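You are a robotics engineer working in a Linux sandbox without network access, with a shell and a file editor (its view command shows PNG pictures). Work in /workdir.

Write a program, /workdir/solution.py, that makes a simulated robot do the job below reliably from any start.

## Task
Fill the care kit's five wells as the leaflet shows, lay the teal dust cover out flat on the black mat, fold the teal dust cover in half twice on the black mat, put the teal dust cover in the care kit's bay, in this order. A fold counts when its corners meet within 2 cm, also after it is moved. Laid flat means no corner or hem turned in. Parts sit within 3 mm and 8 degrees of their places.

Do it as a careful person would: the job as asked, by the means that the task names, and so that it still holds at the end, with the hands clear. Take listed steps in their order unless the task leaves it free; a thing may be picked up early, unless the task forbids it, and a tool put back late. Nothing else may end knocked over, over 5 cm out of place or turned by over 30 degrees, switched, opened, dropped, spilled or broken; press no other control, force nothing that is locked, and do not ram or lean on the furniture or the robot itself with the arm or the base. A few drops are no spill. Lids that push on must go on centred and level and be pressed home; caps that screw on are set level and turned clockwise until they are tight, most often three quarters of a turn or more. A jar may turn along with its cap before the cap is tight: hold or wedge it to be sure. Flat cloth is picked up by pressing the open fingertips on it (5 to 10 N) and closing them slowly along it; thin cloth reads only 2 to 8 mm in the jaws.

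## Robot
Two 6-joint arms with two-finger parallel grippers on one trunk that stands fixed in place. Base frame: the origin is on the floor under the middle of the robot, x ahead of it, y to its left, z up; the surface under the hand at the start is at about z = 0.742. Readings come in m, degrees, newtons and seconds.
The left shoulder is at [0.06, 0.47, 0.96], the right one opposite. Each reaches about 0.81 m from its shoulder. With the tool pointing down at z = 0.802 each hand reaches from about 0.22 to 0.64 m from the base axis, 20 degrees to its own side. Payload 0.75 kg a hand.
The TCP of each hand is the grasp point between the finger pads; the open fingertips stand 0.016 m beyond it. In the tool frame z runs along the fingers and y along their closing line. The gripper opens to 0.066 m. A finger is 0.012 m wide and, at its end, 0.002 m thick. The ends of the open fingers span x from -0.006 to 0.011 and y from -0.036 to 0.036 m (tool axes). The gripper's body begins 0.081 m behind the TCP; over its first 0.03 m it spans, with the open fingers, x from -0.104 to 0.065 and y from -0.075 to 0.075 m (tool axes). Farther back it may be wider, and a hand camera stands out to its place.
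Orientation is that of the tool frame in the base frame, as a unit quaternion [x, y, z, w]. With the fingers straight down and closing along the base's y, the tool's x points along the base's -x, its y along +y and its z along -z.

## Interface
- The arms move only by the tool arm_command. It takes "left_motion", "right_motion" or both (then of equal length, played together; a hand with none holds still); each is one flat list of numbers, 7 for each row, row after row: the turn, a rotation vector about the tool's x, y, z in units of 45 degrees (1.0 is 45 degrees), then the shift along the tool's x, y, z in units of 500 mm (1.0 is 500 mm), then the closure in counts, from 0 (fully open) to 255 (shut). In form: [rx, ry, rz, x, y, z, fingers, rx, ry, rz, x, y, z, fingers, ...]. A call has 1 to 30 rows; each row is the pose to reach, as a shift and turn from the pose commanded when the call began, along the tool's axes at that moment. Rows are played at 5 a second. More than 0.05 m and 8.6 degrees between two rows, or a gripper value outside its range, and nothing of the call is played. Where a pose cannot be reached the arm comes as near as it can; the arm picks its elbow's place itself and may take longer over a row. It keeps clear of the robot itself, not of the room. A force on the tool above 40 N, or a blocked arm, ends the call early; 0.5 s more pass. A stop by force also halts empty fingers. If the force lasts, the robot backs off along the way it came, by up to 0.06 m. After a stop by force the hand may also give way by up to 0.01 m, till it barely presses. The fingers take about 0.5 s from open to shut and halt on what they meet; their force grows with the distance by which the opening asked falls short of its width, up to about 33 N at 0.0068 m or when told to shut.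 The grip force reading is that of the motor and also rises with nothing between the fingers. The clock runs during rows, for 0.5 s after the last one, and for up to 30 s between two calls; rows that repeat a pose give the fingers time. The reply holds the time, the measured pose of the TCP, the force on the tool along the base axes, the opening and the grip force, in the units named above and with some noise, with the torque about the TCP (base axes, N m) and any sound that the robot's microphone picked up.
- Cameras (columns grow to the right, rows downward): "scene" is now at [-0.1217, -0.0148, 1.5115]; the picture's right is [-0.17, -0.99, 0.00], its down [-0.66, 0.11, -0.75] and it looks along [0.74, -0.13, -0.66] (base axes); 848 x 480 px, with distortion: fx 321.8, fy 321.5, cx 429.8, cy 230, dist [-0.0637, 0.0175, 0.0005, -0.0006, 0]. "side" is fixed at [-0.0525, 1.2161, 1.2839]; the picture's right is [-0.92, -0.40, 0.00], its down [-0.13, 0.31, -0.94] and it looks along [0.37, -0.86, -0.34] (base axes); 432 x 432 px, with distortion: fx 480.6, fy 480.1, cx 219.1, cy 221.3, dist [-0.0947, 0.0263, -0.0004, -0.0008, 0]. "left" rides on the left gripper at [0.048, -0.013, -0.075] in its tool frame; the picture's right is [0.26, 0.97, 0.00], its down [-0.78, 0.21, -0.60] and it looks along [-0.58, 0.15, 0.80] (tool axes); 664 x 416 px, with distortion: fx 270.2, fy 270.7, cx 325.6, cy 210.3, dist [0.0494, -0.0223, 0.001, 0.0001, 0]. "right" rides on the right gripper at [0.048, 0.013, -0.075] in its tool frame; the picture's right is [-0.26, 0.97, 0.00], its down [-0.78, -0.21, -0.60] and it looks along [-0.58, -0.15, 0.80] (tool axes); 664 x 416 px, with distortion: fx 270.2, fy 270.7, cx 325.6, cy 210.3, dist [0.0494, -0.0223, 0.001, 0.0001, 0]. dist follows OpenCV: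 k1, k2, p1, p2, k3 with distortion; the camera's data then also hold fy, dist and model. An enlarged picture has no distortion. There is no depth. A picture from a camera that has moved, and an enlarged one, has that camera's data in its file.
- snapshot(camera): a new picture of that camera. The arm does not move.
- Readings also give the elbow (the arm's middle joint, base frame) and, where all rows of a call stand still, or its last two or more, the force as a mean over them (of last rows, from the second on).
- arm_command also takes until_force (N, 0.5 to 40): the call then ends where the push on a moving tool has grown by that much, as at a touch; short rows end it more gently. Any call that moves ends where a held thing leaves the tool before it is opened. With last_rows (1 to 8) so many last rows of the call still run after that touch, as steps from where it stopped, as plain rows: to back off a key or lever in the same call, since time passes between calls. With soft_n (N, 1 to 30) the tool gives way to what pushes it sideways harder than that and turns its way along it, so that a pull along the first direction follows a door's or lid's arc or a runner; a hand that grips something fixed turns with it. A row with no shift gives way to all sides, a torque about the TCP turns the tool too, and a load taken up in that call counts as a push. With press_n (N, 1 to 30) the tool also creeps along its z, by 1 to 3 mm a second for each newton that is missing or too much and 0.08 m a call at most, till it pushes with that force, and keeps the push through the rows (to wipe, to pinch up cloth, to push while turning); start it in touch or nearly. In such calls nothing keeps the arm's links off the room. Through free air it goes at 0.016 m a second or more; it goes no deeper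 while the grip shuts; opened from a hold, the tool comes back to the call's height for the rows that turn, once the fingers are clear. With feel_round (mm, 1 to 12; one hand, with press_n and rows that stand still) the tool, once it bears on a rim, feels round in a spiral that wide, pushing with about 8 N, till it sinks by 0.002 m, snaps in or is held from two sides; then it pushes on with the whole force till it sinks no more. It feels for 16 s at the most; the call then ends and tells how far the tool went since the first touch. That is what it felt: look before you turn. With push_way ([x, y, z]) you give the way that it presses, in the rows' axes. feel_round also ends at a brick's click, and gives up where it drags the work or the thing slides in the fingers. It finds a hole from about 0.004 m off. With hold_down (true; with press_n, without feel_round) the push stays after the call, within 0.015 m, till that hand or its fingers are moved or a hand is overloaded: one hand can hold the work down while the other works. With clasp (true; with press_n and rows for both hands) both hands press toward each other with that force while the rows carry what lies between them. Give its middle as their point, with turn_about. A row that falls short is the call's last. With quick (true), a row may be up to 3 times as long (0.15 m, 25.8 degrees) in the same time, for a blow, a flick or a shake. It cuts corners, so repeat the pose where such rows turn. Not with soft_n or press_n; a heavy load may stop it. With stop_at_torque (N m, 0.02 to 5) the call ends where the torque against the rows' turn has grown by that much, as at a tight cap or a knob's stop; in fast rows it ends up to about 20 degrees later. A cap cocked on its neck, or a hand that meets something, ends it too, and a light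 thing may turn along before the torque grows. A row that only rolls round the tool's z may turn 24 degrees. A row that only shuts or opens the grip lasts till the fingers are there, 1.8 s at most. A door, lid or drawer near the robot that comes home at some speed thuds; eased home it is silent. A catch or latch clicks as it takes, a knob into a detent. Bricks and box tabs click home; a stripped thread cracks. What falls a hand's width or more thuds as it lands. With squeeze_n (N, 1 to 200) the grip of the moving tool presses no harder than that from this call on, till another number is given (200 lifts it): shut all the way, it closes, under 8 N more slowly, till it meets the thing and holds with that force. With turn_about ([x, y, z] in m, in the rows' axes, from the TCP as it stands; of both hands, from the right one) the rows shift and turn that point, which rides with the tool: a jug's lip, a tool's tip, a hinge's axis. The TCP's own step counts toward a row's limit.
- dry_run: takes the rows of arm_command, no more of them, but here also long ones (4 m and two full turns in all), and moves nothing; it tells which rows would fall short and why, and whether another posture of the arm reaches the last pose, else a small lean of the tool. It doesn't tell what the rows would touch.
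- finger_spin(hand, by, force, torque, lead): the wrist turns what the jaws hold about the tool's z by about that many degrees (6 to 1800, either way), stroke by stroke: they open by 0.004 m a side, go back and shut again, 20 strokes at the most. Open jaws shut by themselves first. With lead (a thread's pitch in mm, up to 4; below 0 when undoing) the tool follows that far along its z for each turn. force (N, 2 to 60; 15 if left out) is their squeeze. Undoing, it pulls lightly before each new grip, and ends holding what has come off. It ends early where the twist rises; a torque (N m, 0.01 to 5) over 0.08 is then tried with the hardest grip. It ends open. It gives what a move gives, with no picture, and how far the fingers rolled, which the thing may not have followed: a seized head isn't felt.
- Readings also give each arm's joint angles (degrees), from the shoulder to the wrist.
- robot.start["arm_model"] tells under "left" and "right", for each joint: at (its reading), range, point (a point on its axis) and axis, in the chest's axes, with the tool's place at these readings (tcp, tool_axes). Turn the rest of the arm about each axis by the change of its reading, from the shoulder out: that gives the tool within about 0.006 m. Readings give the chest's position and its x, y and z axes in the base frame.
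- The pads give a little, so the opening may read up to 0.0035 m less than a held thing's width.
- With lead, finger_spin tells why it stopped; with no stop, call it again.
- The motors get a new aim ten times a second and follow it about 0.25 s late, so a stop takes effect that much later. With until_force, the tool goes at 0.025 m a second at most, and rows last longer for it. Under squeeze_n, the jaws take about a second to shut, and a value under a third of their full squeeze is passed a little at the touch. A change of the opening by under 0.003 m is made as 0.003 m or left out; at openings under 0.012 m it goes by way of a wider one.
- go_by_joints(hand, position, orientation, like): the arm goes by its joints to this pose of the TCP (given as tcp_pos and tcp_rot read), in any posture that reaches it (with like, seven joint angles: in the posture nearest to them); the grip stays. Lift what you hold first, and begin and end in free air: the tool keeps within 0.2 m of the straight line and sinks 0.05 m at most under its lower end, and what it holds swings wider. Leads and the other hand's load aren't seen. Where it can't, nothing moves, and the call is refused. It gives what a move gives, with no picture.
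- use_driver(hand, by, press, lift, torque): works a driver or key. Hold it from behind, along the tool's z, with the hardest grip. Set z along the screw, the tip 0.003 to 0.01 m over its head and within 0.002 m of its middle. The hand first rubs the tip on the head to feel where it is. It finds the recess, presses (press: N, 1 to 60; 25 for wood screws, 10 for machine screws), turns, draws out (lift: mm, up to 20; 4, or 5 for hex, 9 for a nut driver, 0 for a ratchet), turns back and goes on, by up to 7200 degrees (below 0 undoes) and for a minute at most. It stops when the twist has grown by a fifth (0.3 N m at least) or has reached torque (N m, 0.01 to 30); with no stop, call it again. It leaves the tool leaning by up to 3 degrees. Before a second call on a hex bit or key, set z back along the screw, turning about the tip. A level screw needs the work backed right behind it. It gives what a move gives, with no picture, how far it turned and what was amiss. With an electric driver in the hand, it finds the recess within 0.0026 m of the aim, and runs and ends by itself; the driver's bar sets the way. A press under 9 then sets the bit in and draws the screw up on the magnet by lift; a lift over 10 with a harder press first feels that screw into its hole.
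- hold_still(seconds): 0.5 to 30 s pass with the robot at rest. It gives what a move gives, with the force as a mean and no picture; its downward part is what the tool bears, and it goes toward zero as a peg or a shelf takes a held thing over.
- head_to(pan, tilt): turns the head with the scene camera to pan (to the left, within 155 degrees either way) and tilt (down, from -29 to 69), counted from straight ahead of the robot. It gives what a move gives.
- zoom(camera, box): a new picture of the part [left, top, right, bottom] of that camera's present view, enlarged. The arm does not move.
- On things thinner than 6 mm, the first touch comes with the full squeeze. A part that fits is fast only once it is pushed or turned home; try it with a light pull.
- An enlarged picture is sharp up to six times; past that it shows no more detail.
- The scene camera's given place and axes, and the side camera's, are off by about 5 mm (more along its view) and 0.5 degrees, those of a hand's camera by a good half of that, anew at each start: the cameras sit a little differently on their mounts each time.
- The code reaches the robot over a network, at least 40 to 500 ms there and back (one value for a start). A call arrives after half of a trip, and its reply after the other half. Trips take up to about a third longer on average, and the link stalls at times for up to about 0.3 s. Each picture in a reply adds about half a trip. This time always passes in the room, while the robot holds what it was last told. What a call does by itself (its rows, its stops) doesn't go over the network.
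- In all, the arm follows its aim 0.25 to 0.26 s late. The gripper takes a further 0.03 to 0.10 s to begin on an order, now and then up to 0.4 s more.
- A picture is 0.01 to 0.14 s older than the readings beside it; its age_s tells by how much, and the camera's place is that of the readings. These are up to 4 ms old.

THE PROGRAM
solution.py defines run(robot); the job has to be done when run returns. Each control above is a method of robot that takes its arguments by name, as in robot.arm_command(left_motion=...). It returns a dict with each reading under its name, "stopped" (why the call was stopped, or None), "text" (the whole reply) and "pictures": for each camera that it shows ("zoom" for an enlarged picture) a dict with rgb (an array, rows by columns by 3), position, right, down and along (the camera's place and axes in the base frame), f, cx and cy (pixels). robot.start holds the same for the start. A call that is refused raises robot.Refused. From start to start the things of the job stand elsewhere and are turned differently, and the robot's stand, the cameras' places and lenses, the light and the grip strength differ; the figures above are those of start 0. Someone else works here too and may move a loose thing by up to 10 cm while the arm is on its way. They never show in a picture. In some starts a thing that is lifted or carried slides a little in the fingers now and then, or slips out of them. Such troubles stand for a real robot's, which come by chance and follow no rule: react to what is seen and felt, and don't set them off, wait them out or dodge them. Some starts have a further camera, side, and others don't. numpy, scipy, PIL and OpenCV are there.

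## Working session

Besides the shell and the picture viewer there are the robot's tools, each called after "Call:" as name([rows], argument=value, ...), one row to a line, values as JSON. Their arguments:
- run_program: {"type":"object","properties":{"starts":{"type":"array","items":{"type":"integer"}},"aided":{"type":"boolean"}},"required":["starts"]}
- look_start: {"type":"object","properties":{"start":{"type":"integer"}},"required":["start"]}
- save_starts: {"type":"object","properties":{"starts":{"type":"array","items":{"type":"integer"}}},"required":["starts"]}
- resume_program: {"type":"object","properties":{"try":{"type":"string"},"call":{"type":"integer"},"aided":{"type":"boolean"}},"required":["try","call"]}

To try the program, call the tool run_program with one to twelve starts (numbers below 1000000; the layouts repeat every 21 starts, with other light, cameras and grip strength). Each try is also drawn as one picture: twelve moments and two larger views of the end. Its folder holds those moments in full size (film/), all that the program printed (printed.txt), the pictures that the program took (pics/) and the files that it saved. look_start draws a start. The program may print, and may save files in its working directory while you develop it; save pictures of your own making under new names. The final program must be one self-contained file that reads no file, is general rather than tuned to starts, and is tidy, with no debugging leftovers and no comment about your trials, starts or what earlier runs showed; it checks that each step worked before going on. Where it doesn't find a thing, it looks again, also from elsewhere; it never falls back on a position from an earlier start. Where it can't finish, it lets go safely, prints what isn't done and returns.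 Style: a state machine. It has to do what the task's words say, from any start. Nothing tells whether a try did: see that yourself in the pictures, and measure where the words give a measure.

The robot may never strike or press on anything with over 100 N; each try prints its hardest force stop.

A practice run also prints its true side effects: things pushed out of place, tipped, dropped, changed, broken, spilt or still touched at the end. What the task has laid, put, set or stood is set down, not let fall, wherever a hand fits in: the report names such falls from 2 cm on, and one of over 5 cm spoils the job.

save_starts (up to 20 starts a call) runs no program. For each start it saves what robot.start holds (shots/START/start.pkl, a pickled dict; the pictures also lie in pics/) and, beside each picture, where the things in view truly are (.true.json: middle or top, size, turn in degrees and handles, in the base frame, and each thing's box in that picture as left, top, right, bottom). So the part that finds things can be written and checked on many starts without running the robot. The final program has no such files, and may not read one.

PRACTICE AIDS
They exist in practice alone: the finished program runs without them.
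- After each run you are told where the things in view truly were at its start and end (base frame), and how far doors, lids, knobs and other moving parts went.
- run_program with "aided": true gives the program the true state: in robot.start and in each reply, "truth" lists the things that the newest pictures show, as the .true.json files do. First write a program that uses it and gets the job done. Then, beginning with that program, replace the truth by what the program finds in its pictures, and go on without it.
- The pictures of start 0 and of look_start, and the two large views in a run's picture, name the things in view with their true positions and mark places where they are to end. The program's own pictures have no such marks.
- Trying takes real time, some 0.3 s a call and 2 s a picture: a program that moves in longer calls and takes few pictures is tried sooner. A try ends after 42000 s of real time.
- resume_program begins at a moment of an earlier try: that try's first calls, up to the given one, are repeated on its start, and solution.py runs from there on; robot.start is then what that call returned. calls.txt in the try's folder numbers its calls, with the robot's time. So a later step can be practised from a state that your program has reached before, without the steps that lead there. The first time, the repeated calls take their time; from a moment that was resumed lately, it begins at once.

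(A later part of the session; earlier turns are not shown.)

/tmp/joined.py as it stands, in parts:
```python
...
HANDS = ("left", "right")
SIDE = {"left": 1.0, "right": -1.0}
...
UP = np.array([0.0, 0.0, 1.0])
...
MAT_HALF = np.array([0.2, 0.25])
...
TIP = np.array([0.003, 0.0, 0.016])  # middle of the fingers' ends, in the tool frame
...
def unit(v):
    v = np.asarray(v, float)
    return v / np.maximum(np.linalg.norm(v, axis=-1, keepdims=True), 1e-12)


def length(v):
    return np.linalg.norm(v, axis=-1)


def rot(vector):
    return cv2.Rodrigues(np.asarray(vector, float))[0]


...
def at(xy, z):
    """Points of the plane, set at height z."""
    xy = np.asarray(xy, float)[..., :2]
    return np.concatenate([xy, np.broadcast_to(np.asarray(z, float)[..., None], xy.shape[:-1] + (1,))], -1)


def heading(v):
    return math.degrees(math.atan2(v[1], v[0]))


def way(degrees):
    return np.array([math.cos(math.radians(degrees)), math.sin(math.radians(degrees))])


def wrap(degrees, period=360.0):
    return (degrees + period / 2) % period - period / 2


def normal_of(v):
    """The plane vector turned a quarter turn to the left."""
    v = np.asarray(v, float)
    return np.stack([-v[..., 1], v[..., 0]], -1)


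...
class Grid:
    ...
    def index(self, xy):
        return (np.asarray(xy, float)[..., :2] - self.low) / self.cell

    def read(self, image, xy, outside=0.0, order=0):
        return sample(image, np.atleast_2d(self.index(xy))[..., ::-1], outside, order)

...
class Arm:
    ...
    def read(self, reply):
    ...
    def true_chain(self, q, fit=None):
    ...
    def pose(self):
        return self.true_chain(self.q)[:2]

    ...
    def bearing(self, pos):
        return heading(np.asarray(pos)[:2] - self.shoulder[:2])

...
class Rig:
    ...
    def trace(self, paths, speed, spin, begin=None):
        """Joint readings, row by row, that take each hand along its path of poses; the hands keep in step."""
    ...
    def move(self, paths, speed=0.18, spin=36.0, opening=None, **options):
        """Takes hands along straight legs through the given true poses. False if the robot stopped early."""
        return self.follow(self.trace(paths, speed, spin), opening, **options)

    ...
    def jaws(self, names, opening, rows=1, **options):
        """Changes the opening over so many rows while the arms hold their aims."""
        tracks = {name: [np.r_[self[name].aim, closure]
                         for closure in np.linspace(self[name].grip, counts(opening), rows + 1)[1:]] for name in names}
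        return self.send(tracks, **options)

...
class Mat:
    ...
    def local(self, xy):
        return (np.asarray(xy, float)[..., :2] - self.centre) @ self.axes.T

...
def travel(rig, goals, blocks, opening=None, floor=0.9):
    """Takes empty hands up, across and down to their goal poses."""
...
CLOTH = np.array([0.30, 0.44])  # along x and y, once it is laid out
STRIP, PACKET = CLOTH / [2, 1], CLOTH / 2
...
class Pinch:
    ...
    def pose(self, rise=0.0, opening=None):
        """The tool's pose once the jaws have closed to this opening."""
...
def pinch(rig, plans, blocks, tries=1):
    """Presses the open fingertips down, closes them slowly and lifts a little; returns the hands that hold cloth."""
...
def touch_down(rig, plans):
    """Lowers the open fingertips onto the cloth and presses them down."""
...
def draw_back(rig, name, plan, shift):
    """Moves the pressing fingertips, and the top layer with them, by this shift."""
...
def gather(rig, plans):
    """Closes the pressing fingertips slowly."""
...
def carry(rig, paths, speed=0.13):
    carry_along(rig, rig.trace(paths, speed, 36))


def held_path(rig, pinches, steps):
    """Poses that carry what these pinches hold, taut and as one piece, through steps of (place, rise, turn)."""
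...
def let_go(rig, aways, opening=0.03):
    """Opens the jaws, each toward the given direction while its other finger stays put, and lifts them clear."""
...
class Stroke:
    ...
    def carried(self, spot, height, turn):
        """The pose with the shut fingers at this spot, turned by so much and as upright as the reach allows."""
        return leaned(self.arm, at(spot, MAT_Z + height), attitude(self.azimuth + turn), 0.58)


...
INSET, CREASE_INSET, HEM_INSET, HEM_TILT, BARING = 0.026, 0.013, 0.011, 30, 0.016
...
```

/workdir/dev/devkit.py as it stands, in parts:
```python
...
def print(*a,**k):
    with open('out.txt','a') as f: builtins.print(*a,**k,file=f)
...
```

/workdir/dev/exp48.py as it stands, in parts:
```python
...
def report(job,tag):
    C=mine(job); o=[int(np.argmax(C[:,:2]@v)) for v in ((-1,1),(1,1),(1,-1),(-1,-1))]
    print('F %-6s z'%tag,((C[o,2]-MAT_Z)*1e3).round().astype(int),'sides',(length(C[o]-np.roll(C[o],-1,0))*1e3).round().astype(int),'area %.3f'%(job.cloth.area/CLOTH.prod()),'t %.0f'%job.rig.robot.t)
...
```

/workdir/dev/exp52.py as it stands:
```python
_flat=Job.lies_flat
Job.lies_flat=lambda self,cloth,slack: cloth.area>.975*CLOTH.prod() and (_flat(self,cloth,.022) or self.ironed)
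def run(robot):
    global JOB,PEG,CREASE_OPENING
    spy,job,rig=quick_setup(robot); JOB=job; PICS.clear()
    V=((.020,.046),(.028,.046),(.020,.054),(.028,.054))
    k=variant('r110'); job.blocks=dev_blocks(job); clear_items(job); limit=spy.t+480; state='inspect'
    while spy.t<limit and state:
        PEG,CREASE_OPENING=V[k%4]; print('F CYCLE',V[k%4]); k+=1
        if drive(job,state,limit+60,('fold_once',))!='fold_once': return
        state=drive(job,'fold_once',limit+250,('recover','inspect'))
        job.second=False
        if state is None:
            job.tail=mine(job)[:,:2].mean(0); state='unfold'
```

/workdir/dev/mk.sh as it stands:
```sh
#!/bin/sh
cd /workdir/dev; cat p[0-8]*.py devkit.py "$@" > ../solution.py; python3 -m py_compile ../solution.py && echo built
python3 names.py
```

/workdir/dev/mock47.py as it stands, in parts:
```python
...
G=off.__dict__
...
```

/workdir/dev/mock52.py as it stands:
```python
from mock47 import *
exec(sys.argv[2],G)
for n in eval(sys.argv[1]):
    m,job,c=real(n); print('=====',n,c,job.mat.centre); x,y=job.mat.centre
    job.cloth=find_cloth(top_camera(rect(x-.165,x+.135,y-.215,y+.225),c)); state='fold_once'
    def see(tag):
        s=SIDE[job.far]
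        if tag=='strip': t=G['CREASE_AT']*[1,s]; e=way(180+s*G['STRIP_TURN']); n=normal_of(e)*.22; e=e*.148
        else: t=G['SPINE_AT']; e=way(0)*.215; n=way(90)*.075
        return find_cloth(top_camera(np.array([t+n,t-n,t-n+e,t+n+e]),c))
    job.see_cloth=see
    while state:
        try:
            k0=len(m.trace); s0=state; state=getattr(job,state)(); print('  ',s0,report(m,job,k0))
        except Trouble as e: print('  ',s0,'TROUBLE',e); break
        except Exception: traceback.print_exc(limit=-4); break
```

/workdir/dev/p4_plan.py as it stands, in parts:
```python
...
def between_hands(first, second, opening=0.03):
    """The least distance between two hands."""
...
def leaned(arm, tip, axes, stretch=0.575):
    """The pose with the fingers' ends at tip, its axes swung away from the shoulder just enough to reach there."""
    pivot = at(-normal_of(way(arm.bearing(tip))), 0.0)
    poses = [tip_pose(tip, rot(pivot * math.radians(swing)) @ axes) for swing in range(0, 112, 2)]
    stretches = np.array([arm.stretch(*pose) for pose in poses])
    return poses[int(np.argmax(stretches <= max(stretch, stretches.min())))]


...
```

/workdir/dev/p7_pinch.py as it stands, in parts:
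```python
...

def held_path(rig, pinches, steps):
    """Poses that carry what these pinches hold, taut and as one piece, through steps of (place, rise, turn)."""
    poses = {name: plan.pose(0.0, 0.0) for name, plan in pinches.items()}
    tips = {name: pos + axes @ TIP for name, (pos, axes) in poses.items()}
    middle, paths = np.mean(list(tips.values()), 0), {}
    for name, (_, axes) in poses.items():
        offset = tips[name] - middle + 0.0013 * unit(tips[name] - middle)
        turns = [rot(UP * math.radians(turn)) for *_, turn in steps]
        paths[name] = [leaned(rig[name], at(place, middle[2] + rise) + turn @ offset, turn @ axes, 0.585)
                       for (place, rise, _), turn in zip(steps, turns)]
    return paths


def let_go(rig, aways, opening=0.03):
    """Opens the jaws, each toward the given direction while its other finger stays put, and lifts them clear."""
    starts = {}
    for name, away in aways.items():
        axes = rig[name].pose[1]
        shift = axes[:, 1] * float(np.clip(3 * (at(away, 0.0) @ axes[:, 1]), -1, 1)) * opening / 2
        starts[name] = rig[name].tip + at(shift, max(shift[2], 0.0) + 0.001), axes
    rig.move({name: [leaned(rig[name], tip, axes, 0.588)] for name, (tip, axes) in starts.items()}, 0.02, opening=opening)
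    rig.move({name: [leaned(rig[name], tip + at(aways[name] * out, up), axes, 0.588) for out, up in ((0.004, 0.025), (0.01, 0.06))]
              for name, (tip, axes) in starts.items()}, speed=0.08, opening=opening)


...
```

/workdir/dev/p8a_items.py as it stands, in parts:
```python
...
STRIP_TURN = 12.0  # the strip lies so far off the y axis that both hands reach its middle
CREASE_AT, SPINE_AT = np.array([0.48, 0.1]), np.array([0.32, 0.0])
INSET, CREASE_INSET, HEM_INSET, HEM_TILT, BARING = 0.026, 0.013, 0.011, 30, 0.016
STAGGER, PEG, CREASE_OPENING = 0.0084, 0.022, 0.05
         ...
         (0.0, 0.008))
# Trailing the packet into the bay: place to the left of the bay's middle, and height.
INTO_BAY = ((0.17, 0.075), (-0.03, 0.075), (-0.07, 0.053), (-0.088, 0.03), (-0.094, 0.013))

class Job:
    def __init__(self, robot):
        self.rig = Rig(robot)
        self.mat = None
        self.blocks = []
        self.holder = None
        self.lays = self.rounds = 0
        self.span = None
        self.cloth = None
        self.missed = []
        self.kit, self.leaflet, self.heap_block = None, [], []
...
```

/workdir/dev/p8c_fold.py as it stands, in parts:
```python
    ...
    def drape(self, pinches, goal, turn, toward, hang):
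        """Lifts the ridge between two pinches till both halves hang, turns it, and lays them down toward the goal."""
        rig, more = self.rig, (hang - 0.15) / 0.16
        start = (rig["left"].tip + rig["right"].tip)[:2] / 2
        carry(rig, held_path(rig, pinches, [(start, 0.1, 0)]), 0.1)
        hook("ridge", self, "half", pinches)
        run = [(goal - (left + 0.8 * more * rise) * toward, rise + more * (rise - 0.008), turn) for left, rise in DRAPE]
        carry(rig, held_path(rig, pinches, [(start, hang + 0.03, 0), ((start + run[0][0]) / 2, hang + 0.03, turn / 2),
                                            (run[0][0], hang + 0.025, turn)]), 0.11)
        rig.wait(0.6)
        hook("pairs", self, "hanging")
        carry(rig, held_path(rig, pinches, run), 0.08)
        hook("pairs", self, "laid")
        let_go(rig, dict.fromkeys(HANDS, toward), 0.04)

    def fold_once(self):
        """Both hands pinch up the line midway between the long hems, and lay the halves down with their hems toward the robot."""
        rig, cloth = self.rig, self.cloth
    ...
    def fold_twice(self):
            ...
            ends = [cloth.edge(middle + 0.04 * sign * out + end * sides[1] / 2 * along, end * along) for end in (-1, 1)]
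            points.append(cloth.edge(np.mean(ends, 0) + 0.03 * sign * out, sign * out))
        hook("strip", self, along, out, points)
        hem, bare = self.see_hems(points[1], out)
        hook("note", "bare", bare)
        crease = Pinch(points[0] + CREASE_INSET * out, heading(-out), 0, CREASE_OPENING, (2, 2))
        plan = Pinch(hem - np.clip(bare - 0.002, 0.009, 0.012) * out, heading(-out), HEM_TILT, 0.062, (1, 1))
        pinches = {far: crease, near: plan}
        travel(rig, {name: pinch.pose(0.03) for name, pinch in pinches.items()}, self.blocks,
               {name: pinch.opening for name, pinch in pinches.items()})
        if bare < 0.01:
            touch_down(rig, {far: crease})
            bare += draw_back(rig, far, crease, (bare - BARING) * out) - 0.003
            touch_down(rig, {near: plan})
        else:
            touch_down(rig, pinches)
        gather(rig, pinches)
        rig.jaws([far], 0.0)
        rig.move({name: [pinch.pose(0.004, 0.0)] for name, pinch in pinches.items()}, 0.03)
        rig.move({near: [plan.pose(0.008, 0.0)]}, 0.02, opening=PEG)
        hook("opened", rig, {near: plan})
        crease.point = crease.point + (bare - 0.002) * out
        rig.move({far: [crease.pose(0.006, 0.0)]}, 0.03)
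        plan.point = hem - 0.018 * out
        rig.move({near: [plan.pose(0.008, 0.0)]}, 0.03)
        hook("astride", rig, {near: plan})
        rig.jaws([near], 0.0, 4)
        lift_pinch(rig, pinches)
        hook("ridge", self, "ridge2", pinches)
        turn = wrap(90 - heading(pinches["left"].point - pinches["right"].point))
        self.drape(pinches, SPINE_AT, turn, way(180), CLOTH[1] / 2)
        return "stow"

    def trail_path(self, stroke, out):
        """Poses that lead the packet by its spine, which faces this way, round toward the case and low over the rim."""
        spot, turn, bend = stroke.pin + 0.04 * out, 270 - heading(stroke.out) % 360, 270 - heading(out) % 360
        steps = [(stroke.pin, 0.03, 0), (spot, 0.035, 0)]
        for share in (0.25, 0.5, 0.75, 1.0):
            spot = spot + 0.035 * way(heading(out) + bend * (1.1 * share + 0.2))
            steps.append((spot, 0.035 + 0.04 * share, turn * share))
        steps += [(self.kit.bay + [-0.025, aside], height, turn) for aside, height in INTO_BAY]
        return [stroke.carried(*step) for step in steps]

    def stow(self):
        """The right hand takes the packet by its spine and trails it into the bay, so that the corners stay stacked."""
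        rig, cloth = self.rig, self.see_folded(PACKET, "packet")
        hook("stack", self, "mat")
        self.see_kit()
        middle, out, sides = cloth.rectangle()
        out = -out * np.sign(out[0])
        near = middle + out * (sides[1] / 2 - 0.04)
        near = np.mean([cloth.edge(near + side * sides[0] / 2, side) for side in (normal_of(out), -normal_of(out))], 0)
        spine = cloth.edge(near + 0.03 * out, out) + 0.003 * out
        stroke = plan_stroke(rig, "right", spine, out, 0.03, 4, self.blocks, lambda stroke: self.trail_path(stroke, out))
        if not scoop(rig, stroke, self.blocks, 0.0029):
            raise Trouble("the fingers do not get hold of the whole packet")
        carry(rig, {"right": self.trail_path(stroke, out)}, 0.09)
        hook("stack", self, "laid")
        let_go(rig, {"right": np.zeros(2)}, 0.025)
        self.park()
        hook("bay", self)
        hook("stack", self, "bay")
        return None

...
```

```bash
cd /workdir/dev; python3 - <<'E'
s=open('p8c_fold.py').read()
a=s.index('        travel(rig, {name: pinch.pose(0.03) for name'); b=s.index('        gather(rig, pinches)\n        rig.jaws([far]')
s=s[:a]+'''        travel(rig, {far: crease.pose(0.03)}, self.blocks, crease.opening)
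        touch_down(rig, {far: crease})
        if bare < 0.01:
            bare += draw_back(rig, far, crease, (bare - BARING) * out) - 0.003
        travel(rig, {near: plan.pose(0.03)}, self.blocks, plan.opening)
        touch_down(rig, {near: plan})
'''+s[b:]
open('p8c_fold.py','w').write(s)
E
./mk.sh hooksm.py exp52.py;  timeout 500 python3 mock52.py "[0,1,2,4]" "Job.see_hems=lambda self,near,out:(near,.014)" 2>&1 | cut -c1-250 | tail -40
```

```text
built
undefined []
===== 0 0.12 [0.4804 0.1259]
   fold_once t32 g67 b100 l str 0.452 q5 0.73 ln 3 r str 0.585 q5 1.12 ln 10
   fold_twice t84 g17 b0 l str 0.583 q5 0.92 ln 38 r str 0.584 q5 0.39 ln 46
   stow TROUBLE there is no clear way for the hand
===== 1 0.07 [0.4834 0.0737]
   fold_once t32 g68 b100 l str 0.480 q5 0.76 ln 1 r str 0.587 q5 1.09 ln 12
   fold_twice t86 g30 b0 l str 0.582 q5 0.93 ln 40 r str 0.583 q5 0.41 ln 48
   stow TROUBLE there is no clear way for the hand
===== 2 -0.18 [ 0.4753 -0.1775]
   fold_once t33 g58 b100 l str 0.586 q5 0.96 ln 15 r str 0.453 q5 0.72 ln 4
   fold_twice t88 g30 b0 l str 0.585 q5 0.36 ln 48 r str 0.584 q5 0.91 ln 40
   stow TROUBLE there is no clear way for the hand
===== 4 -0.08 [ 0.4824 -0.0839]
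   fold_once t32 g57 b100 l str 0.586 q5 1.04 ln 10 r str 0.473 q5 0.73 ln 3
   fold_twice t85 g30 b0 l str 0.585 q5 0.36 ln 46 r str 0.584 q5 0.92 ln 38
   stow TROUBLE there is no clear way for the hand
```

```bash
cd /workdir/dev; python3 - <<'E'
s=open('p8c_fold.py').read()
s=s.replace('''        carry(rig, held_path(rig, pinches, [(start, hang + 0.03, 0), ((start + run[0][0]) / 2, hang + 0.03, turn / 2),
                                            (run[0][0], hang + 0.025, turn)]), 0.11)
''','''        carry(rig, held_path(rig, pinches, [(start + share * (run[0][0] - start), hang + 0.03, share * turn)
                                            for share in np.linspace(0, 1, 9)]), 0.11)
''')
s=s.replace('''        turn = wrap(90 - heading(pinches["left"].point - pinches["right"].point))
        self.drape(pinches, SPINE_AT, turn, way(180), CLOTH[1] / 2)
''','''        turn = wrap(self.spine_way() + 90 - heading(pinches["left"].point - pinches["right"].point))
        self.drape(pinches, SPINE_AT, turn, way(self.spine_way()), CLOTH[1] / 2)
''')
a=s.index('    def trail_path('); b=s.index('    def stow(')
s=s[:a]+'''    def spine_way(self):
        """The way that the packet's spine is to face: toward the case, as far as the mat leaves room behind it."""
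        return np.interp(self.mat.centre[1], [-0.18, -0.08, 0.07], [-22, -38, -52])

    def trail_path(self, stroke, out):
        """Poses that lead the packet by its spine, which faces this way, low over the rim and squarely into the bay."""
        end, paths = self.kit.bay + SPINE_IN_BAY, []
        shares = np.linspace(0, 1, 25)[:, None]
        for swerve in np.arange(0.0, 0.13, 0.01):
            knots = stroke.pin, stroke.pin + 0.09 * out, end + [swerve, 0.5 * (stroke.pin[1] - end[1])], end
            spots = sum(math.comb(3, k) * shares ** k * (1 - shares) ** (3 - k) * knot for k, knot in enumerate(knots))
            tail, turns = stroke.pin - TRAIL * out, []
            for spot in spots:
                tail = spot - TRAIL * unit(spot - tail)
                turns.append(wrap(heading(spot - tail) - heading(out)))
            paths.append((abs(wrap(heading(out) + turns[-1] + 90)), swerve, spots, turns))
        *_, spots, turns = min(paths)
        heights = np.minimum(np.interp(spots[:, 1] - self.kit.bay[1], *INTO_BAY), 0.03 + 0.8 * length(spots - stroke.pin))
        return [stroke.carried(*step) for step in zip(spots, heights, turns)]

'''+s[b:]
s=s.replace("out = -out * np.sign(out[0])\n        near = middle","out = out * np.sign(out @ way(self.spine_way()))\n        near = middle")
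open('p8c_fold.py','w').write(s)
s=open('p8a_items.py').read()
s=s.replace("np.array([0.32, 0.0])","np.array([0.485, -0.07])")
a=s.index('# Trailing the packet'); b=s.index('\n\nclass Job')
s=s[:a]+'''# Trailing the packet into the bay: places to the left of the bay's middle, and the hand's heights there.
INTO_BAY = (-0.094, -0.088, -0.07, -0.03, 0.17, 0.3), (0.013, 0.03, 0.053, 0.075, 0.075, 0.035)
SPINE_IN_BAY, TRAIL = np.array([-0.02, -0.094]), 0.18
'''+s[b:]
open('p8a_items.py','w').write(s)
s=open('mock52.py').read()
s=s.replace("else: t=G['SPINE_AT']; e=way(0)*.215; n=way(90)*.075","else: t=G['SPINE_AT']; e=way(job.spine_way()+180)*.215; n=way(job.spine_way()+90)*.075; print('  packet on mat',abs(job.mat.local(np.array([t+n,t-n,t-n+e,t+n+e]))).max(0)-MAT_HALF)")
open('mock52.py','w').write(s)
E
grep -n "def report" -A14 mock4*.py mock3*.py | head -40; ./mk.sh hooksm.py exp52.py;  timeout 500 python3 mock52.py "[0,1,2,4]" "Job.see_hems=lambda self,near,out:(near,.014)" 2>&1 | cut -c1-250 | tail -40
```

```text
mock40.py:6:def report(m,job,k0,s0):
mock40.py-7-    T=m.trace[k0:] or [m.q]; P=[{h:m.A[h].chain(r[h])[:2] for h in HANDS} for r in T]
mock40.py-8-    g=min((hand_gap(p[h],.0,[b]),h+str(j),i) for i,p in enumerate(P) for h in HANDS for j,b in enumerate(job.blocks)); B=[between_hands(*p.values(),0.) for p in P]; b=min(B)
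mock40.py-9-    d=min((least_gap([DECK],p[h][0]+np.vstack([BODY_POINTS,finger_points(.02)])@p[h][1].T),h,i) for i,p in enumerate(P) for h in HANDS)
mock40.py-10-    print('  ',s0,'t%.0f gap %.3f %s %d'%(m.t,*g),'between %.0f at %d/%d deck %.3f %s %d'%(b*1e3,np.argmin(B),len(B),*d),*['%s dq4 %.2f q5 %.2f q6 %.2f q4 %.2f minstr %.2f'%(h,abs(np.diff([r[h][3] for r in T+T[-1:]])).max(),min(abs(r[h][4]) for r in T),max(abs(r[h][5]) for r in T),max(abs(r[h][3]) for r in T),min(m.A[h].stretch(*p[h]) for p in P)) for h in HANDS])
mock40.py-11-if __name__=='__main__':
mock40.py-12-  def hk(kind,*a):
mock40.py-13-    if kind=='laid': print('      laid',[(h,round(heading(a[0].rig[h].pose[1][:,2])),round(np.degrees(np.arcsin(-a[0].rig[h].pose[1][2,2])))) for h in HANDS])
mock40.py-14-  G['hook']=hk
mock40.py-15-  for roll in (30,60):
mock40.py-16-   G['ROLL']=roll
mock40.py-17-   for c in (.12,.07,-.08,-.18):
mock40.py-18-    for shape in 'LRN':
mock40.py-19-     m,job=make(0,c); y=c-.015*np.sign(c)+.005
mock40.py-20-     P={'L':np.array([[.58,y+.25],[.345,y-.115],[.58,y-.24]]),'R':np.array([[.58,y+.24],[.345,y+.115],[.58,y-.25]]),'N':rect(.305,.56,y-.21,y+.22)}[shape]
--
mock47.py:11:def report(m,job,k0):
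mock47.py-12-    T=m.trace[k0:] or [m.q]; P=[{h:job.rig[h].true_chain(r[h])[:2] for h in HANDS} for r in T]
mock47.py-13-    g=min(hand_gap(p[h],.03,job.blocks[1:]) for p in P[::2] for h in HANDS); b=min(between_hands(*p.values(),0.) for p in P)
mock47.py-14-    return 't%.0f g%.0f b%.0f '%(m.t,g*1e3,b*1e3)+' '.join('%s str %.3f q5 %.2f ln %.0f'%(h[0],max(job.rig[h].stretch(*p[h]) for p in P),min(abs(r[h][4]) for r in T),np.degrees(np.arccos(-max(p[h][1][2,2] for p in P)))) for h in HANDS)
mock47.py-15-if __name__=='__main__':
mock47.py-16-  exec(sys.argv[2],G)
mock47.py-17-  for n in eval(sys.argv[1]):
mock47.py-18-    m,job,c=real(n); print('=====',n,c,job.mat.centre); x,y=job.mat.centre
mock47.py-19-    job.cloth=find_cloth(top_camera(rect(x-.165,x+.135,y-.215,y+.225),c)); state=sys.argv[3] if len(sys.argv)>3 else 'fold_once'
mock47.py-20-    def see(tag):
mock47.py-21-        if tag=='inspect': return job.cloth
mock47.py-22-        t,e,n=job.tail,job.along,job.out; return find_cloth(top_camera(np.array([t,t-.22*e,t-.22*e-.15*n,t-.15*n]),c))
mock47.py-23-    job.see_cloth=see
mock47.py-24-    while state:
mock47.py-25-        try:
--
mock48.py:2:src=open('exp48.py').read().split('def report')[0]; exec(src,G)
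mock48.py-3-for n in (0,2,3):
mock48.py-4-  for MODE,LAND,SP in (('b','in',.405),('b','bis',.405),('c','y',.385)):
mock48.py-5-    for pair in ([0,3],[1,2]):
mock48.py-6-        G.update(MODE=MODE,LAND=LAND,HEM_SPAN=SP)
mock48.py-7-        m,job,c=real(n); x,y=job.mat.centre; job.cloth=find_cloth(top_camera(rect(x-.165,x+.135,y-.215,y+.225),c))
mock48.py-8-        tips=[Tip(p,unit(np.sign(job.cloth.centre-p)),90,0) for p in job.cloth.corners()[pair]]
mock48.py-9-        try:
built
undefined []
===== 0 0.12 [0.4804 0.1259]
   fold_once t32 g67 b100 l str 0.452 q5 0.73 ln 3 r str 0.585 q5 1.12 ln 10
   fold_twice t83 g21 b0 l str 0.588 q5 0.67 ln 38 r str 0.584 q5 0.19 ln 31
   stow TROUBLE there is no clear way for the hand
===== 1 0.07 [0.4834 0.0737]
   fold_once t32 g68 b100 l str 0.480 q5 0.76 ln 1 r str 0.587 q5 1.09 ln 12
   fold_twice t85 g30 b0 l str 0.586 q5 0.63 ln 38 r str 0.584 q5 0.22 ln 33
   stow TROUBLE there is no clear way for the hand
===== 2 -0.18 [ 0.4753 -0.1775]
   fold_once t33 g58 b100 l str 0.586 q5 0.96 ln 15 r str 0.453 q5 0.72 ln 4
   fold_twice TROUBLE the right hand cannot reach [ 0.222 -0.026  1.011]
===== 4 -0.08 [ 0.4824 -0.0839]
   fold_once t32 g57 b100 l str 0.586 q5 1.04 ln 10 r str 0.473 q5 0.73 ln 3
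   fold_twice TROUBLE the right hand cannot reach [0.269 0.013 1.011]
```

```bash
cd /workdir/dev; python3 - <<'E'
s=open('p7_pinch.py').read()
a=s.index('def held_path'); b=s.index('def let_go')
s=s[:a]+'''def held_path(rig, pinches, steps):
    """Poses that carry what these pinches hold, taut and as one piece, through steps of (place, rise, turn)."""
    middle, paths = np.mean([plan.point for plan in pinches.values()], 0), {}
    for name, plan in pinches.items():
        arm, (pos, axes), paths[name] = rig[name], plan.pose(0.0, 0.0), []
        offset = plan.point - middle + 0.0013 * unit(plan.point - middle)
        for place, rise, turn in steps:
            tip = at(place, (pos + axes @ TIP)[2] + rise) + rot(UP * math.radians(turn)) @ at(offset, 0.0)
            swing = wrap(plan.azimuth - arm.bearing(plan.point)) + turn + arm.bearing(plan.point) - arm.bearing(tip)
            twist = np.clip(swing, -155, 155) - swing
            paths[name].append(leaned(arm, tip, rot(UP * math.radians(turn + twist)) @ axes, 0.585))
    return paths


'''+s[b:]
open('p7_pinch.py','w').write(s)
s=open('p8c_fold.py').read()
s=s.replace("[-0.18, -0.08, 0.07], [-22, -38, -52]","[-0.08, 0.07], [-20, -52]")
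open('p8c_fold.py','w').write(s)
s=open('mock52.py').read()
s=s.replace("report(m,job,k0))","report(m,job,k0)); s0=='fold_twice' and print([round(1e3*between_hands(*[job.rig[h].true_chain(r[h])[:2] for h in HANDS],0.)) for r in m.trace[k0::4]])")
open('mock52.py','w').write(s)
E
sed -n 1,58p p4_plan.py; ./mk.sh hooksm.py exp52.py;  timeout 500 python3 mock52.py "[0,1,2,4]" "Job.see_hems=lambda self,near,out:(near,.014)" 2>&1 | cut -c1-550 | tail -40
```

```text
# ---------------------------------------------------------------- keeping clear of things

def box_points(low, high, step=0.025):
    """Points on the faces of a box."""
    axes = [np.linspace(a, b, max(2, round((b - a) / step) + 1)) for a, b in zip(low, high)]
    points = np.stack(np.meshgrid(*axes), -1).reshape(-1, 3)
    return points[(np.isclose(points, low) | np.isclose(points, high)).any(1)]


HAND_BOXES = np.array([[[-0.104, -0.075, -0.13], [0.065, 0.075, -0.081]],  # gripper body
                       [[0.034, -0.028, -0.09], [0.063, 0.028, -0.06]],  # hand camera
                       [[-0.04, -0.04, -0.24], [0.04, 0.04, -0.13]]])  # wrist
BODY_POINTS = np.vstack([box_points(*box) for box in HAND_BOXES])


def finger_points(opening):
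    depth = np.array([0.0, 0.008, 0.018, 0.03, 0.045, 0.06, 0.08])
    return np.vstack([np.c_[TIP[0] + sx * (0.006 + 0.2 * depth),
                            sy * (opening / 2 + outer * (0.003 + 0.4 * depth)), TIP[2] - depth]
                      for sx in (-1, 0, 1) for sy in (-1, 1) for outer in (0, 1)])


class Block:
    """Something that stands on the table: a rounded rectangle in plan, up to a height."""

    def __init__(self, centre, top, radius=0.0, half=(0.0, 0.0), turn=0.0):
        self.centre, self.top, self.radius, self.half = np.array(centre[:2], float), top, radius, np.array(half, float)
        self.axes = np.array([way(turn), way(turn + 90)])

    def aside(self, xy):
        """Distance in plan."""
        return length(np.maximum(abs((xy[..., :2] - self.centre) @ self.axes.T) - self.half, 0)) - self.radius

    def gap(self, points):
        aside, above = self.aside(points), points[..., 2] - self.top
        return np.hypot(np.maximum(aside, 0), np.maximum(above, 0)) + np.minimum(np.maximum(aside, above), 0)


class Heap(Block):
    """Crumpled cloth, within its silhouette."""

    def __init__(self, outline):
        super().__init__(outline.centre, MAT_Z + 0.075)
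        self.outline = outline

    def aside(self, xy):
        return np.maximum(-self.outline.inside(xy), length(xy[..., :2] - self.centre) - 0.25)


def least_gap(blocks, points):
    return min((float(block.gap(points).min()) for block in blocks), default=1.0)


def hand_gap(pose, opening, blocks):
    """The least distance from the hand to the blocks, and from all of it but the fingers to the mat."""
    body = pose[0] + BODY_POINTS @ pose[1].T
    fingers = pose[0] + finger_points(opening) @ pose[1].T
built
undefined []
===== 0 0.12 [0.4804 0.1259]
   fold_once t32 g67 b100 l str 0.452 q5 0.73 ln 3 r str 0.585 q5 1.12 ln 10
   fold_twice t83 g21 b0 l str 0.588 q5 0.67 ln 38 r str 0.584 q5 0.19 ln 31
[188, 244, 100, 100, 100, 100, 100, 100, 100, 100, 100, 100, 100, 100, 100, 100, 100, 226, 84, 43, 43, 20, 18, 18, 18, 18, 18, 18, 6, 1, 1, 2, 1, 0, 4, 4, 4, 4, 4, 2, 0, 0, 0, 0]
   stow TROUBLE there is no clear way for the hand
===== 1 0.07 [0.4834 0.0737]
   fold_once t32 g68 b100 l str 0.480 q5 0.76 ln 1 r str 0.587 q5 1.09 ln 12
   fold_twice t85 g30 b0 l str 0.586 q5 0.63 ln 38 r str 0.584 q5 0.22 ln 33
[190, 246, 100, 100, 100, 100, 100, 100, 100, 100, 100, 100, 100, 100, 100, 100, 100, 100, 226, 83, 43, 44, 22, 20, 20, 20, 20, 20, 20, 7, 1, 1, 2, 2, 0, 3, 4, 4, 4, 3, 3, 1, 0, 0, 0, 0]
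   stow TROUBLE there is no clear way for the hand
===== 2 -0.18 [ 0.4753 -0.1775]
   fold_once t33 g58 b100 l str 0.586 q5 0.96 ln 15 r str 0.453 q5 0.72 ln 4
   fold_twice t88 g28 b0 l str 0.588 q5 0.80 ln 43 r str 0.584 q5 1.06 ln 6
[206, 265, 100, 100, 100, 100, 100, 100, 100, 100, 100, 100, 100, 100, 100, 100, 100, 100, 100, 227, 83, 43, 43, 24, 19, 19, 19, 19, 19, 19, 11, 0, 0, 0, 2, 3, 1, 2, 3, 0, 0, 0, 0, 0, 1, 14, 22, 25]
  packet on mat [0.0172 0.0026]
   stow t123 g34 b26 l str 0.583 q5 0.92 ln 46 r str 0.579 q5 0.90 ln 31
===== 4 -0.08 [ 0.4824 -0.0839]
   fold_once t32 g57 b100 l str 0.586 q5 1.04 ln 10 r str 0.473 q5 0.73 ln 3
   fold_twice t85 g30 b0 l str 0.588 q5 0.81 ln 40 r str 0.581 q5 1.04 ln 6
[188, 244, 100, 100, 100, 100, 100, 100, 100, 100, 100, 100, 100, 100, 100, 100, 100, 301, 155, 43, 61, 33, 18, 19, 19, 19, 19, 19, 19, 1, 1, 1, 3, 1, 2, 4, 4, 0, 0, 0, 0, 0, 2, 10, 18, 22]
  packet on mat [ 0.0251 -0.0921]
   stow t118 g34 b23 l str 0.585 q5 1.01 ln 43 r str 0.580 q5 0.83 ln 31
```

```bash
cd /workdir/dev; python3 - <<'E'
s=open('p8c_fold.py').read()
s=s.replace('''        let_go(rig, dict.fromkeys(HANDS, toward), 0.04)
''','''        let_go(rig, dict.fromkeys(HANDS, toward), 0.04)
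        rig.move({name: [leaned(rig[name], rig[name].tip + at(0.03 * SIDE[name] * normal_of(toward), 0.02), rig[name].pose[1])]
                  for name in HANDS})
''')
s=s.replace('''        turn = wrap(self.spine_way() + 90 - heading(pinches["left"].point - pinches["right"].point))
        self.drape(pinches, SPINE_AT, turn, way(self.spine_way()), CLOTH[1] / 2)
''','''        toward = way(self.spine_way())
        turn = wrap(heading(toward) + 90 - heading(pinches["left"].point - pinches["right"].point))
        self.drape(pinches, PACKET_FROM + [abs(toward) @ [PACKET[1], PACKET[0] / 2], 0], turn, toward, PACKET[1])
''')
open('p8c_fold.py','w').write(s)
s=open('p8a_items.py').read()
s=s.replace("SPINE_AT = np.array([0.48, 0.1]), np.array([0.485, -0.07])","PACKET_FROM = np.array([0.48, 0.1]), np.array([0.278, -0.07])").replace("0.011, 30, 0.016","0.011, 34, 0.016")
open('p8a_items.py','w').write(s)
s=open('mock52.py').read()
s=s.replace("t=G['SPINE_AT'];","t=G['PACKET_FROM']+[abs(way(job.spine_way()))@[.22,.075],0];")
open('mock52.py','w').write(s)
E
./mk.sh hooksm.py exp52.py;  timeout 500 python3 mock52.py "[0,1,2,4]" "Job.see_hems=lambda self,near,out:(near,.014)" 2>&1 | cut -c1-550 | tail -40
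```

```text
built
undefined []
===== 0 0.12 [0.4804 0.1259]
   fold_once t34 g67 b100 l str 0.452 q5 0.73 ln 3 r str 0.585 q5 1.12 ln 10
   fold_twice t88 g8 b5 l str 0.587 q5 0.61 ln 40 r str 0.579 q5 0.08 ln 34
[247, 100, 100, 100, 100, 100, 100, 100, 100, 100, 100, 100, 100, 100, 100, 100, 100, 100, 333, 189, 53, 61, 42, 28, 28, 28, 28, 28, 28, 28, 11, 11, 11, 12, 8, 11, 13, 13, 13, 13, 13, 12, 10, 8, 8, 7, 66]
  packet on mat [-0.0003 -0.0083]
   stow t119 g55 b65 l str 0.579 q5 0.68 ln 40 r str 0.580 q5 0.31 ln 34
===== 1 0.07 [0.4834 0.0737]
   fold_once t33 g68 b100 l str 0.480 q5 0.76 ln 1 r str 0.587 q5 1.09 ln 12
   fold_twice t88 g24 b0 l str 0.584 q5 0.58 ln 42 r str 0.585 q5 0.11 ln 34
[249, 100, 100, 100, 100, 100, 100, 100, 100, 100, 100, 100, 100, 100, 100, 100, 100, 100, 298, 153, 41, 56, 38, 29, 30, 30, 30, 30, 30, 25, 11, 11, 10, 13, 6, 4, 13, 13, 13, 13, 13, 12, 11, 8, 8, 7, 66]
  packet on mat [ 0.0024 -0.0603]
   stow t119 g53 b65 l str 0.577 q5 0.65 ln 42 r str 0.578 q5 0.33 ln 34
===== 2 -0.18 [ 0.4753 -0.1775]
   fold_once t34 g58 b100 l str 0.586 q5 0.96 ln 17 r str 0.453 q5 0.72 ln 4
   fold_twice t90 g-5 b0 l str 0.587 q5 0.69 ln 57 r str 0.584 q5 1.10 ln 6
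[267, 100, 100, 100, 100, 100, 100, 100, 100, 100, 100, 100, 100, 100, 100, 100, 100, 100, 263, 117, 39, 55, 37, 27, 28, 28, 28, 28, 28, 24, 10, 10, 10, 12, 8, 9, 12, 13, 0, 0, 0, 2, 7, 11, 26, 43, 49, 44]
  packet on mat [-0.0081  0.0024]
   stow t126 g28 b100 l str 0.577 q5 0.88 ln 53 r str 0.579 q5 0.79 ln 33
===== 4 -0.08 [ 0.4824 -0.0839]
   fold_once t34 g57 b100 l str 0.586 q5 1.04 ln 10 r str 0.473 q5 0.73 ln 3
   fold_twice t89 g8 b0 l str 0.586 q5 0.72 ln 52 r str 0.581 q5 1.08 ln 6
[248, 100, 100, 100, 100, 100, 100, 100, 100, 100, 100, 100, 100, 100, 100, 100, 100, 100, 335, 190, 54, 50, 53, 30, 28, 28, 28, 28, 28, 29, 16, 11, 11, 12, 9, 5, 13, 13, 7, 0, 0, 1, 7, 11, 18, 36, 42, 39]
  packet on mat [-0.0003 -0.0921]
   stow t123 g34 b100 l str 0.578 q5 0.94 ln 50 r str 0.578 q5 0.83 ln 30
```

```bash
cd /workdir/dev; python3 - <<'E'
s=open('p8c_fold.py').read()
s=s.replace("[-0.08, 0.07], [-20, -52]","[-0.18, -0.08, 0.07], [-5, -18, -42]")
s=s.replace("PACKET_FROM + [abs(toward) @ [PACKET[1], PACKET[0] / 2], 0]","PACKET_FROM + [abs(toward) @ [PACKET[1], PACKET[0] / 2], 0.04 * toward[1]]")
open('p8c_fold.py','w').write(s)
s=open('p8a_items.py').read()
s=s.replace("np.array([0.278, -0.07])","np.array([0.275, -0.025])")
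open('p8a_items.py','w').write(s)
s=open('mock52.py').read()
s=s.replace("@[.22,.075],0];","@[.22,.075],.04*way(job.spine_way())[1]];").replace("for r in m.trace[k0::4]])","for r in m.trace[k0::4]][28:],[round(r['right'][4],2) for r in m.trace[k0::4]][28:])")
open('mock52.py','w').write(s)
E
./mk.sh hooksm.py exp52.py;  timeout 500 python3 mock52.py "[0,1,2,4]" "Job.see_hems=lambda self,near,out:(near,.014)" 2>&1 | cut -c1-550 | tail -40
```

```text
built
undefined []
===== 0 0.12 [0.4804 0.1259]
   fold_once t34 g67 b100 l str 0.452 q5 0.73 ln 3 r str 0.585 q5 1.12 ln 10
   fold_twice t88 g24 b5 l str 0.586 q5 0.68 ln 36 r str 0.580 q5 0.12 ln 34
[28, 28, 11, 11, 11, 12, 8, 6, 13, 13, 13, 13, 13, 13, 15, 16, 17, 17, 48] [np.float64(0.84), np.float64(0.85), np.float64(0.85), np.float64(0.85), np.float64(0.89), np.float64(1.0), np.float64(1.18), np.float64(1.34), np.float64(1.14), np.float64(0.98), np.float64(0.8), np.float64(0.64), np.float64(0.49), np.float64(0.34), np.float64(0.21), np.float64(0.12), np.float64(0.13), np.float64(0.18), np.float64(0.28)]
  packet on mat [ 0.0021 -0.0168]
   stow t119 g44 b78 l str 0.577 q5 0.75 ln 36 r str 0.579 q5 0.37 ln 34
===== 1 0.07 [0.4834 0.0737]
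   fold_once t33 g68 b100 l str 0.480 q5 0.76 ln 1 r str 0.587 q5 1.09 ln 12
   fold_twice t88 g24 b0 l str 0.586 q5 0.72 ln 36 r str 0.585 q5 0.14 ln 34
[30, 25, 11, 11, 10, 13, 6, 4, 13, 13, 13, 13, 13, 13, 15, 16, 17, 17, 48] [np.float64(0.87), np.float64(0.88), np.float64(0.88), np.float64(0.88), np.float64(0.92), np.float64(1.03), np.float64(1.21), np.float64(1.37), np.float64(1.16), np.float64(1.0), np.float64(0.82), np.float64(0.66), np.float64(0.51), np.float64(0.37), np.float64(0.23), np.float64(0.14), np.float64(0.16), np.float64(0.2), np.float64(0.31)]
  packet on mat [ 0.0048 -0.069 ]
   stow t119 g44 b78 l str 0.582 q5 0.79 ln 36 r str 0.578 q5 0.39 ln 34
===== 2 -0.18 [ 0.4753 -0.1775]
   fold_once t34 g58 b100 l str 0.586 q5 0.96 ln 17 r str 0.453 q5 0.72 ln 4
   fold_twice t90 g24 b3 l str 0.586 q5 0.69 ln 35 r str 0.585 q5 1.10 ln 6
[28, 24, 10, 10, 10, 12, 8, 9, 12, 13, 3, 7, 11, 13, 13, 13, 13, 17, 20, 86] [np.float64(1.17), np.float64(1.16), np.float64(1.14), np.float64(1.14), np.float64(1.2), np.float64(1.35), np.float64(1.49), np.float64(1.68), np.float64(1.6), np.float64(1.52), np.float64(1.45), np.float64(1.33), np.float64(1.28), np.float64(1.24), np.float64(1.21), np.float64(1.2), np.float64(1.3), np.float64(1.25), np.float64(1.29), np.float64(1.26)]
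  packet on mat [-0.0053 -0.0054]
   stow t124 g8 b86 l str 0.580 q5 1.11 ln 35 r str 0.581 q5 0.77 ln 42
===== 4 -0.08 [ 0.4824 -0.0839]
   fold_once t34 g57 b100 l str 0.586 q5 1.04 ln 10 r str 0.473 q5 0.73 ln 3
   fold_twice t89 g24 b0 l str 0.585 q5 0.70 ln 43 r str 0.585 q5 1.08 ln 6
[28, 29, 16, 11, 11, 12, 9, 5, 13, 13, 8, 0, 0, 3, 8, 12, 14, 25, 29, 32] [np.float64(1.14), np.float64(1.15), np.float64(1.13), np.float64(1.13), np.float64(1.16), np.float64(1.29), np.float64(1.43), np.float64(1.61), np.float64(1.69), np.float64(1.61), np.float64(1.59), np.float64(1.51), np.float64(1.4), np.float64(1.33), np.float64(1.26), np.float64(1.21), np.float64(1.18), np.float64(1.26), np.float64(1.3), np.float64(1.37)]
  packet on mat [ 0.0026 -0.067 ]
   stow t123 g22 b94 l str 0.579 q5 1.06 ln 43 r str 0.578 q5 0.73 ln 36
```

```bash
cd /workdir/dev; sed -i 's/\[-5, -18, -42\]/[-5, -15, -37]/' p8c_fold.py; ./mk.sh hooksm.py exp52.py
```

```text
built
undefined []
```

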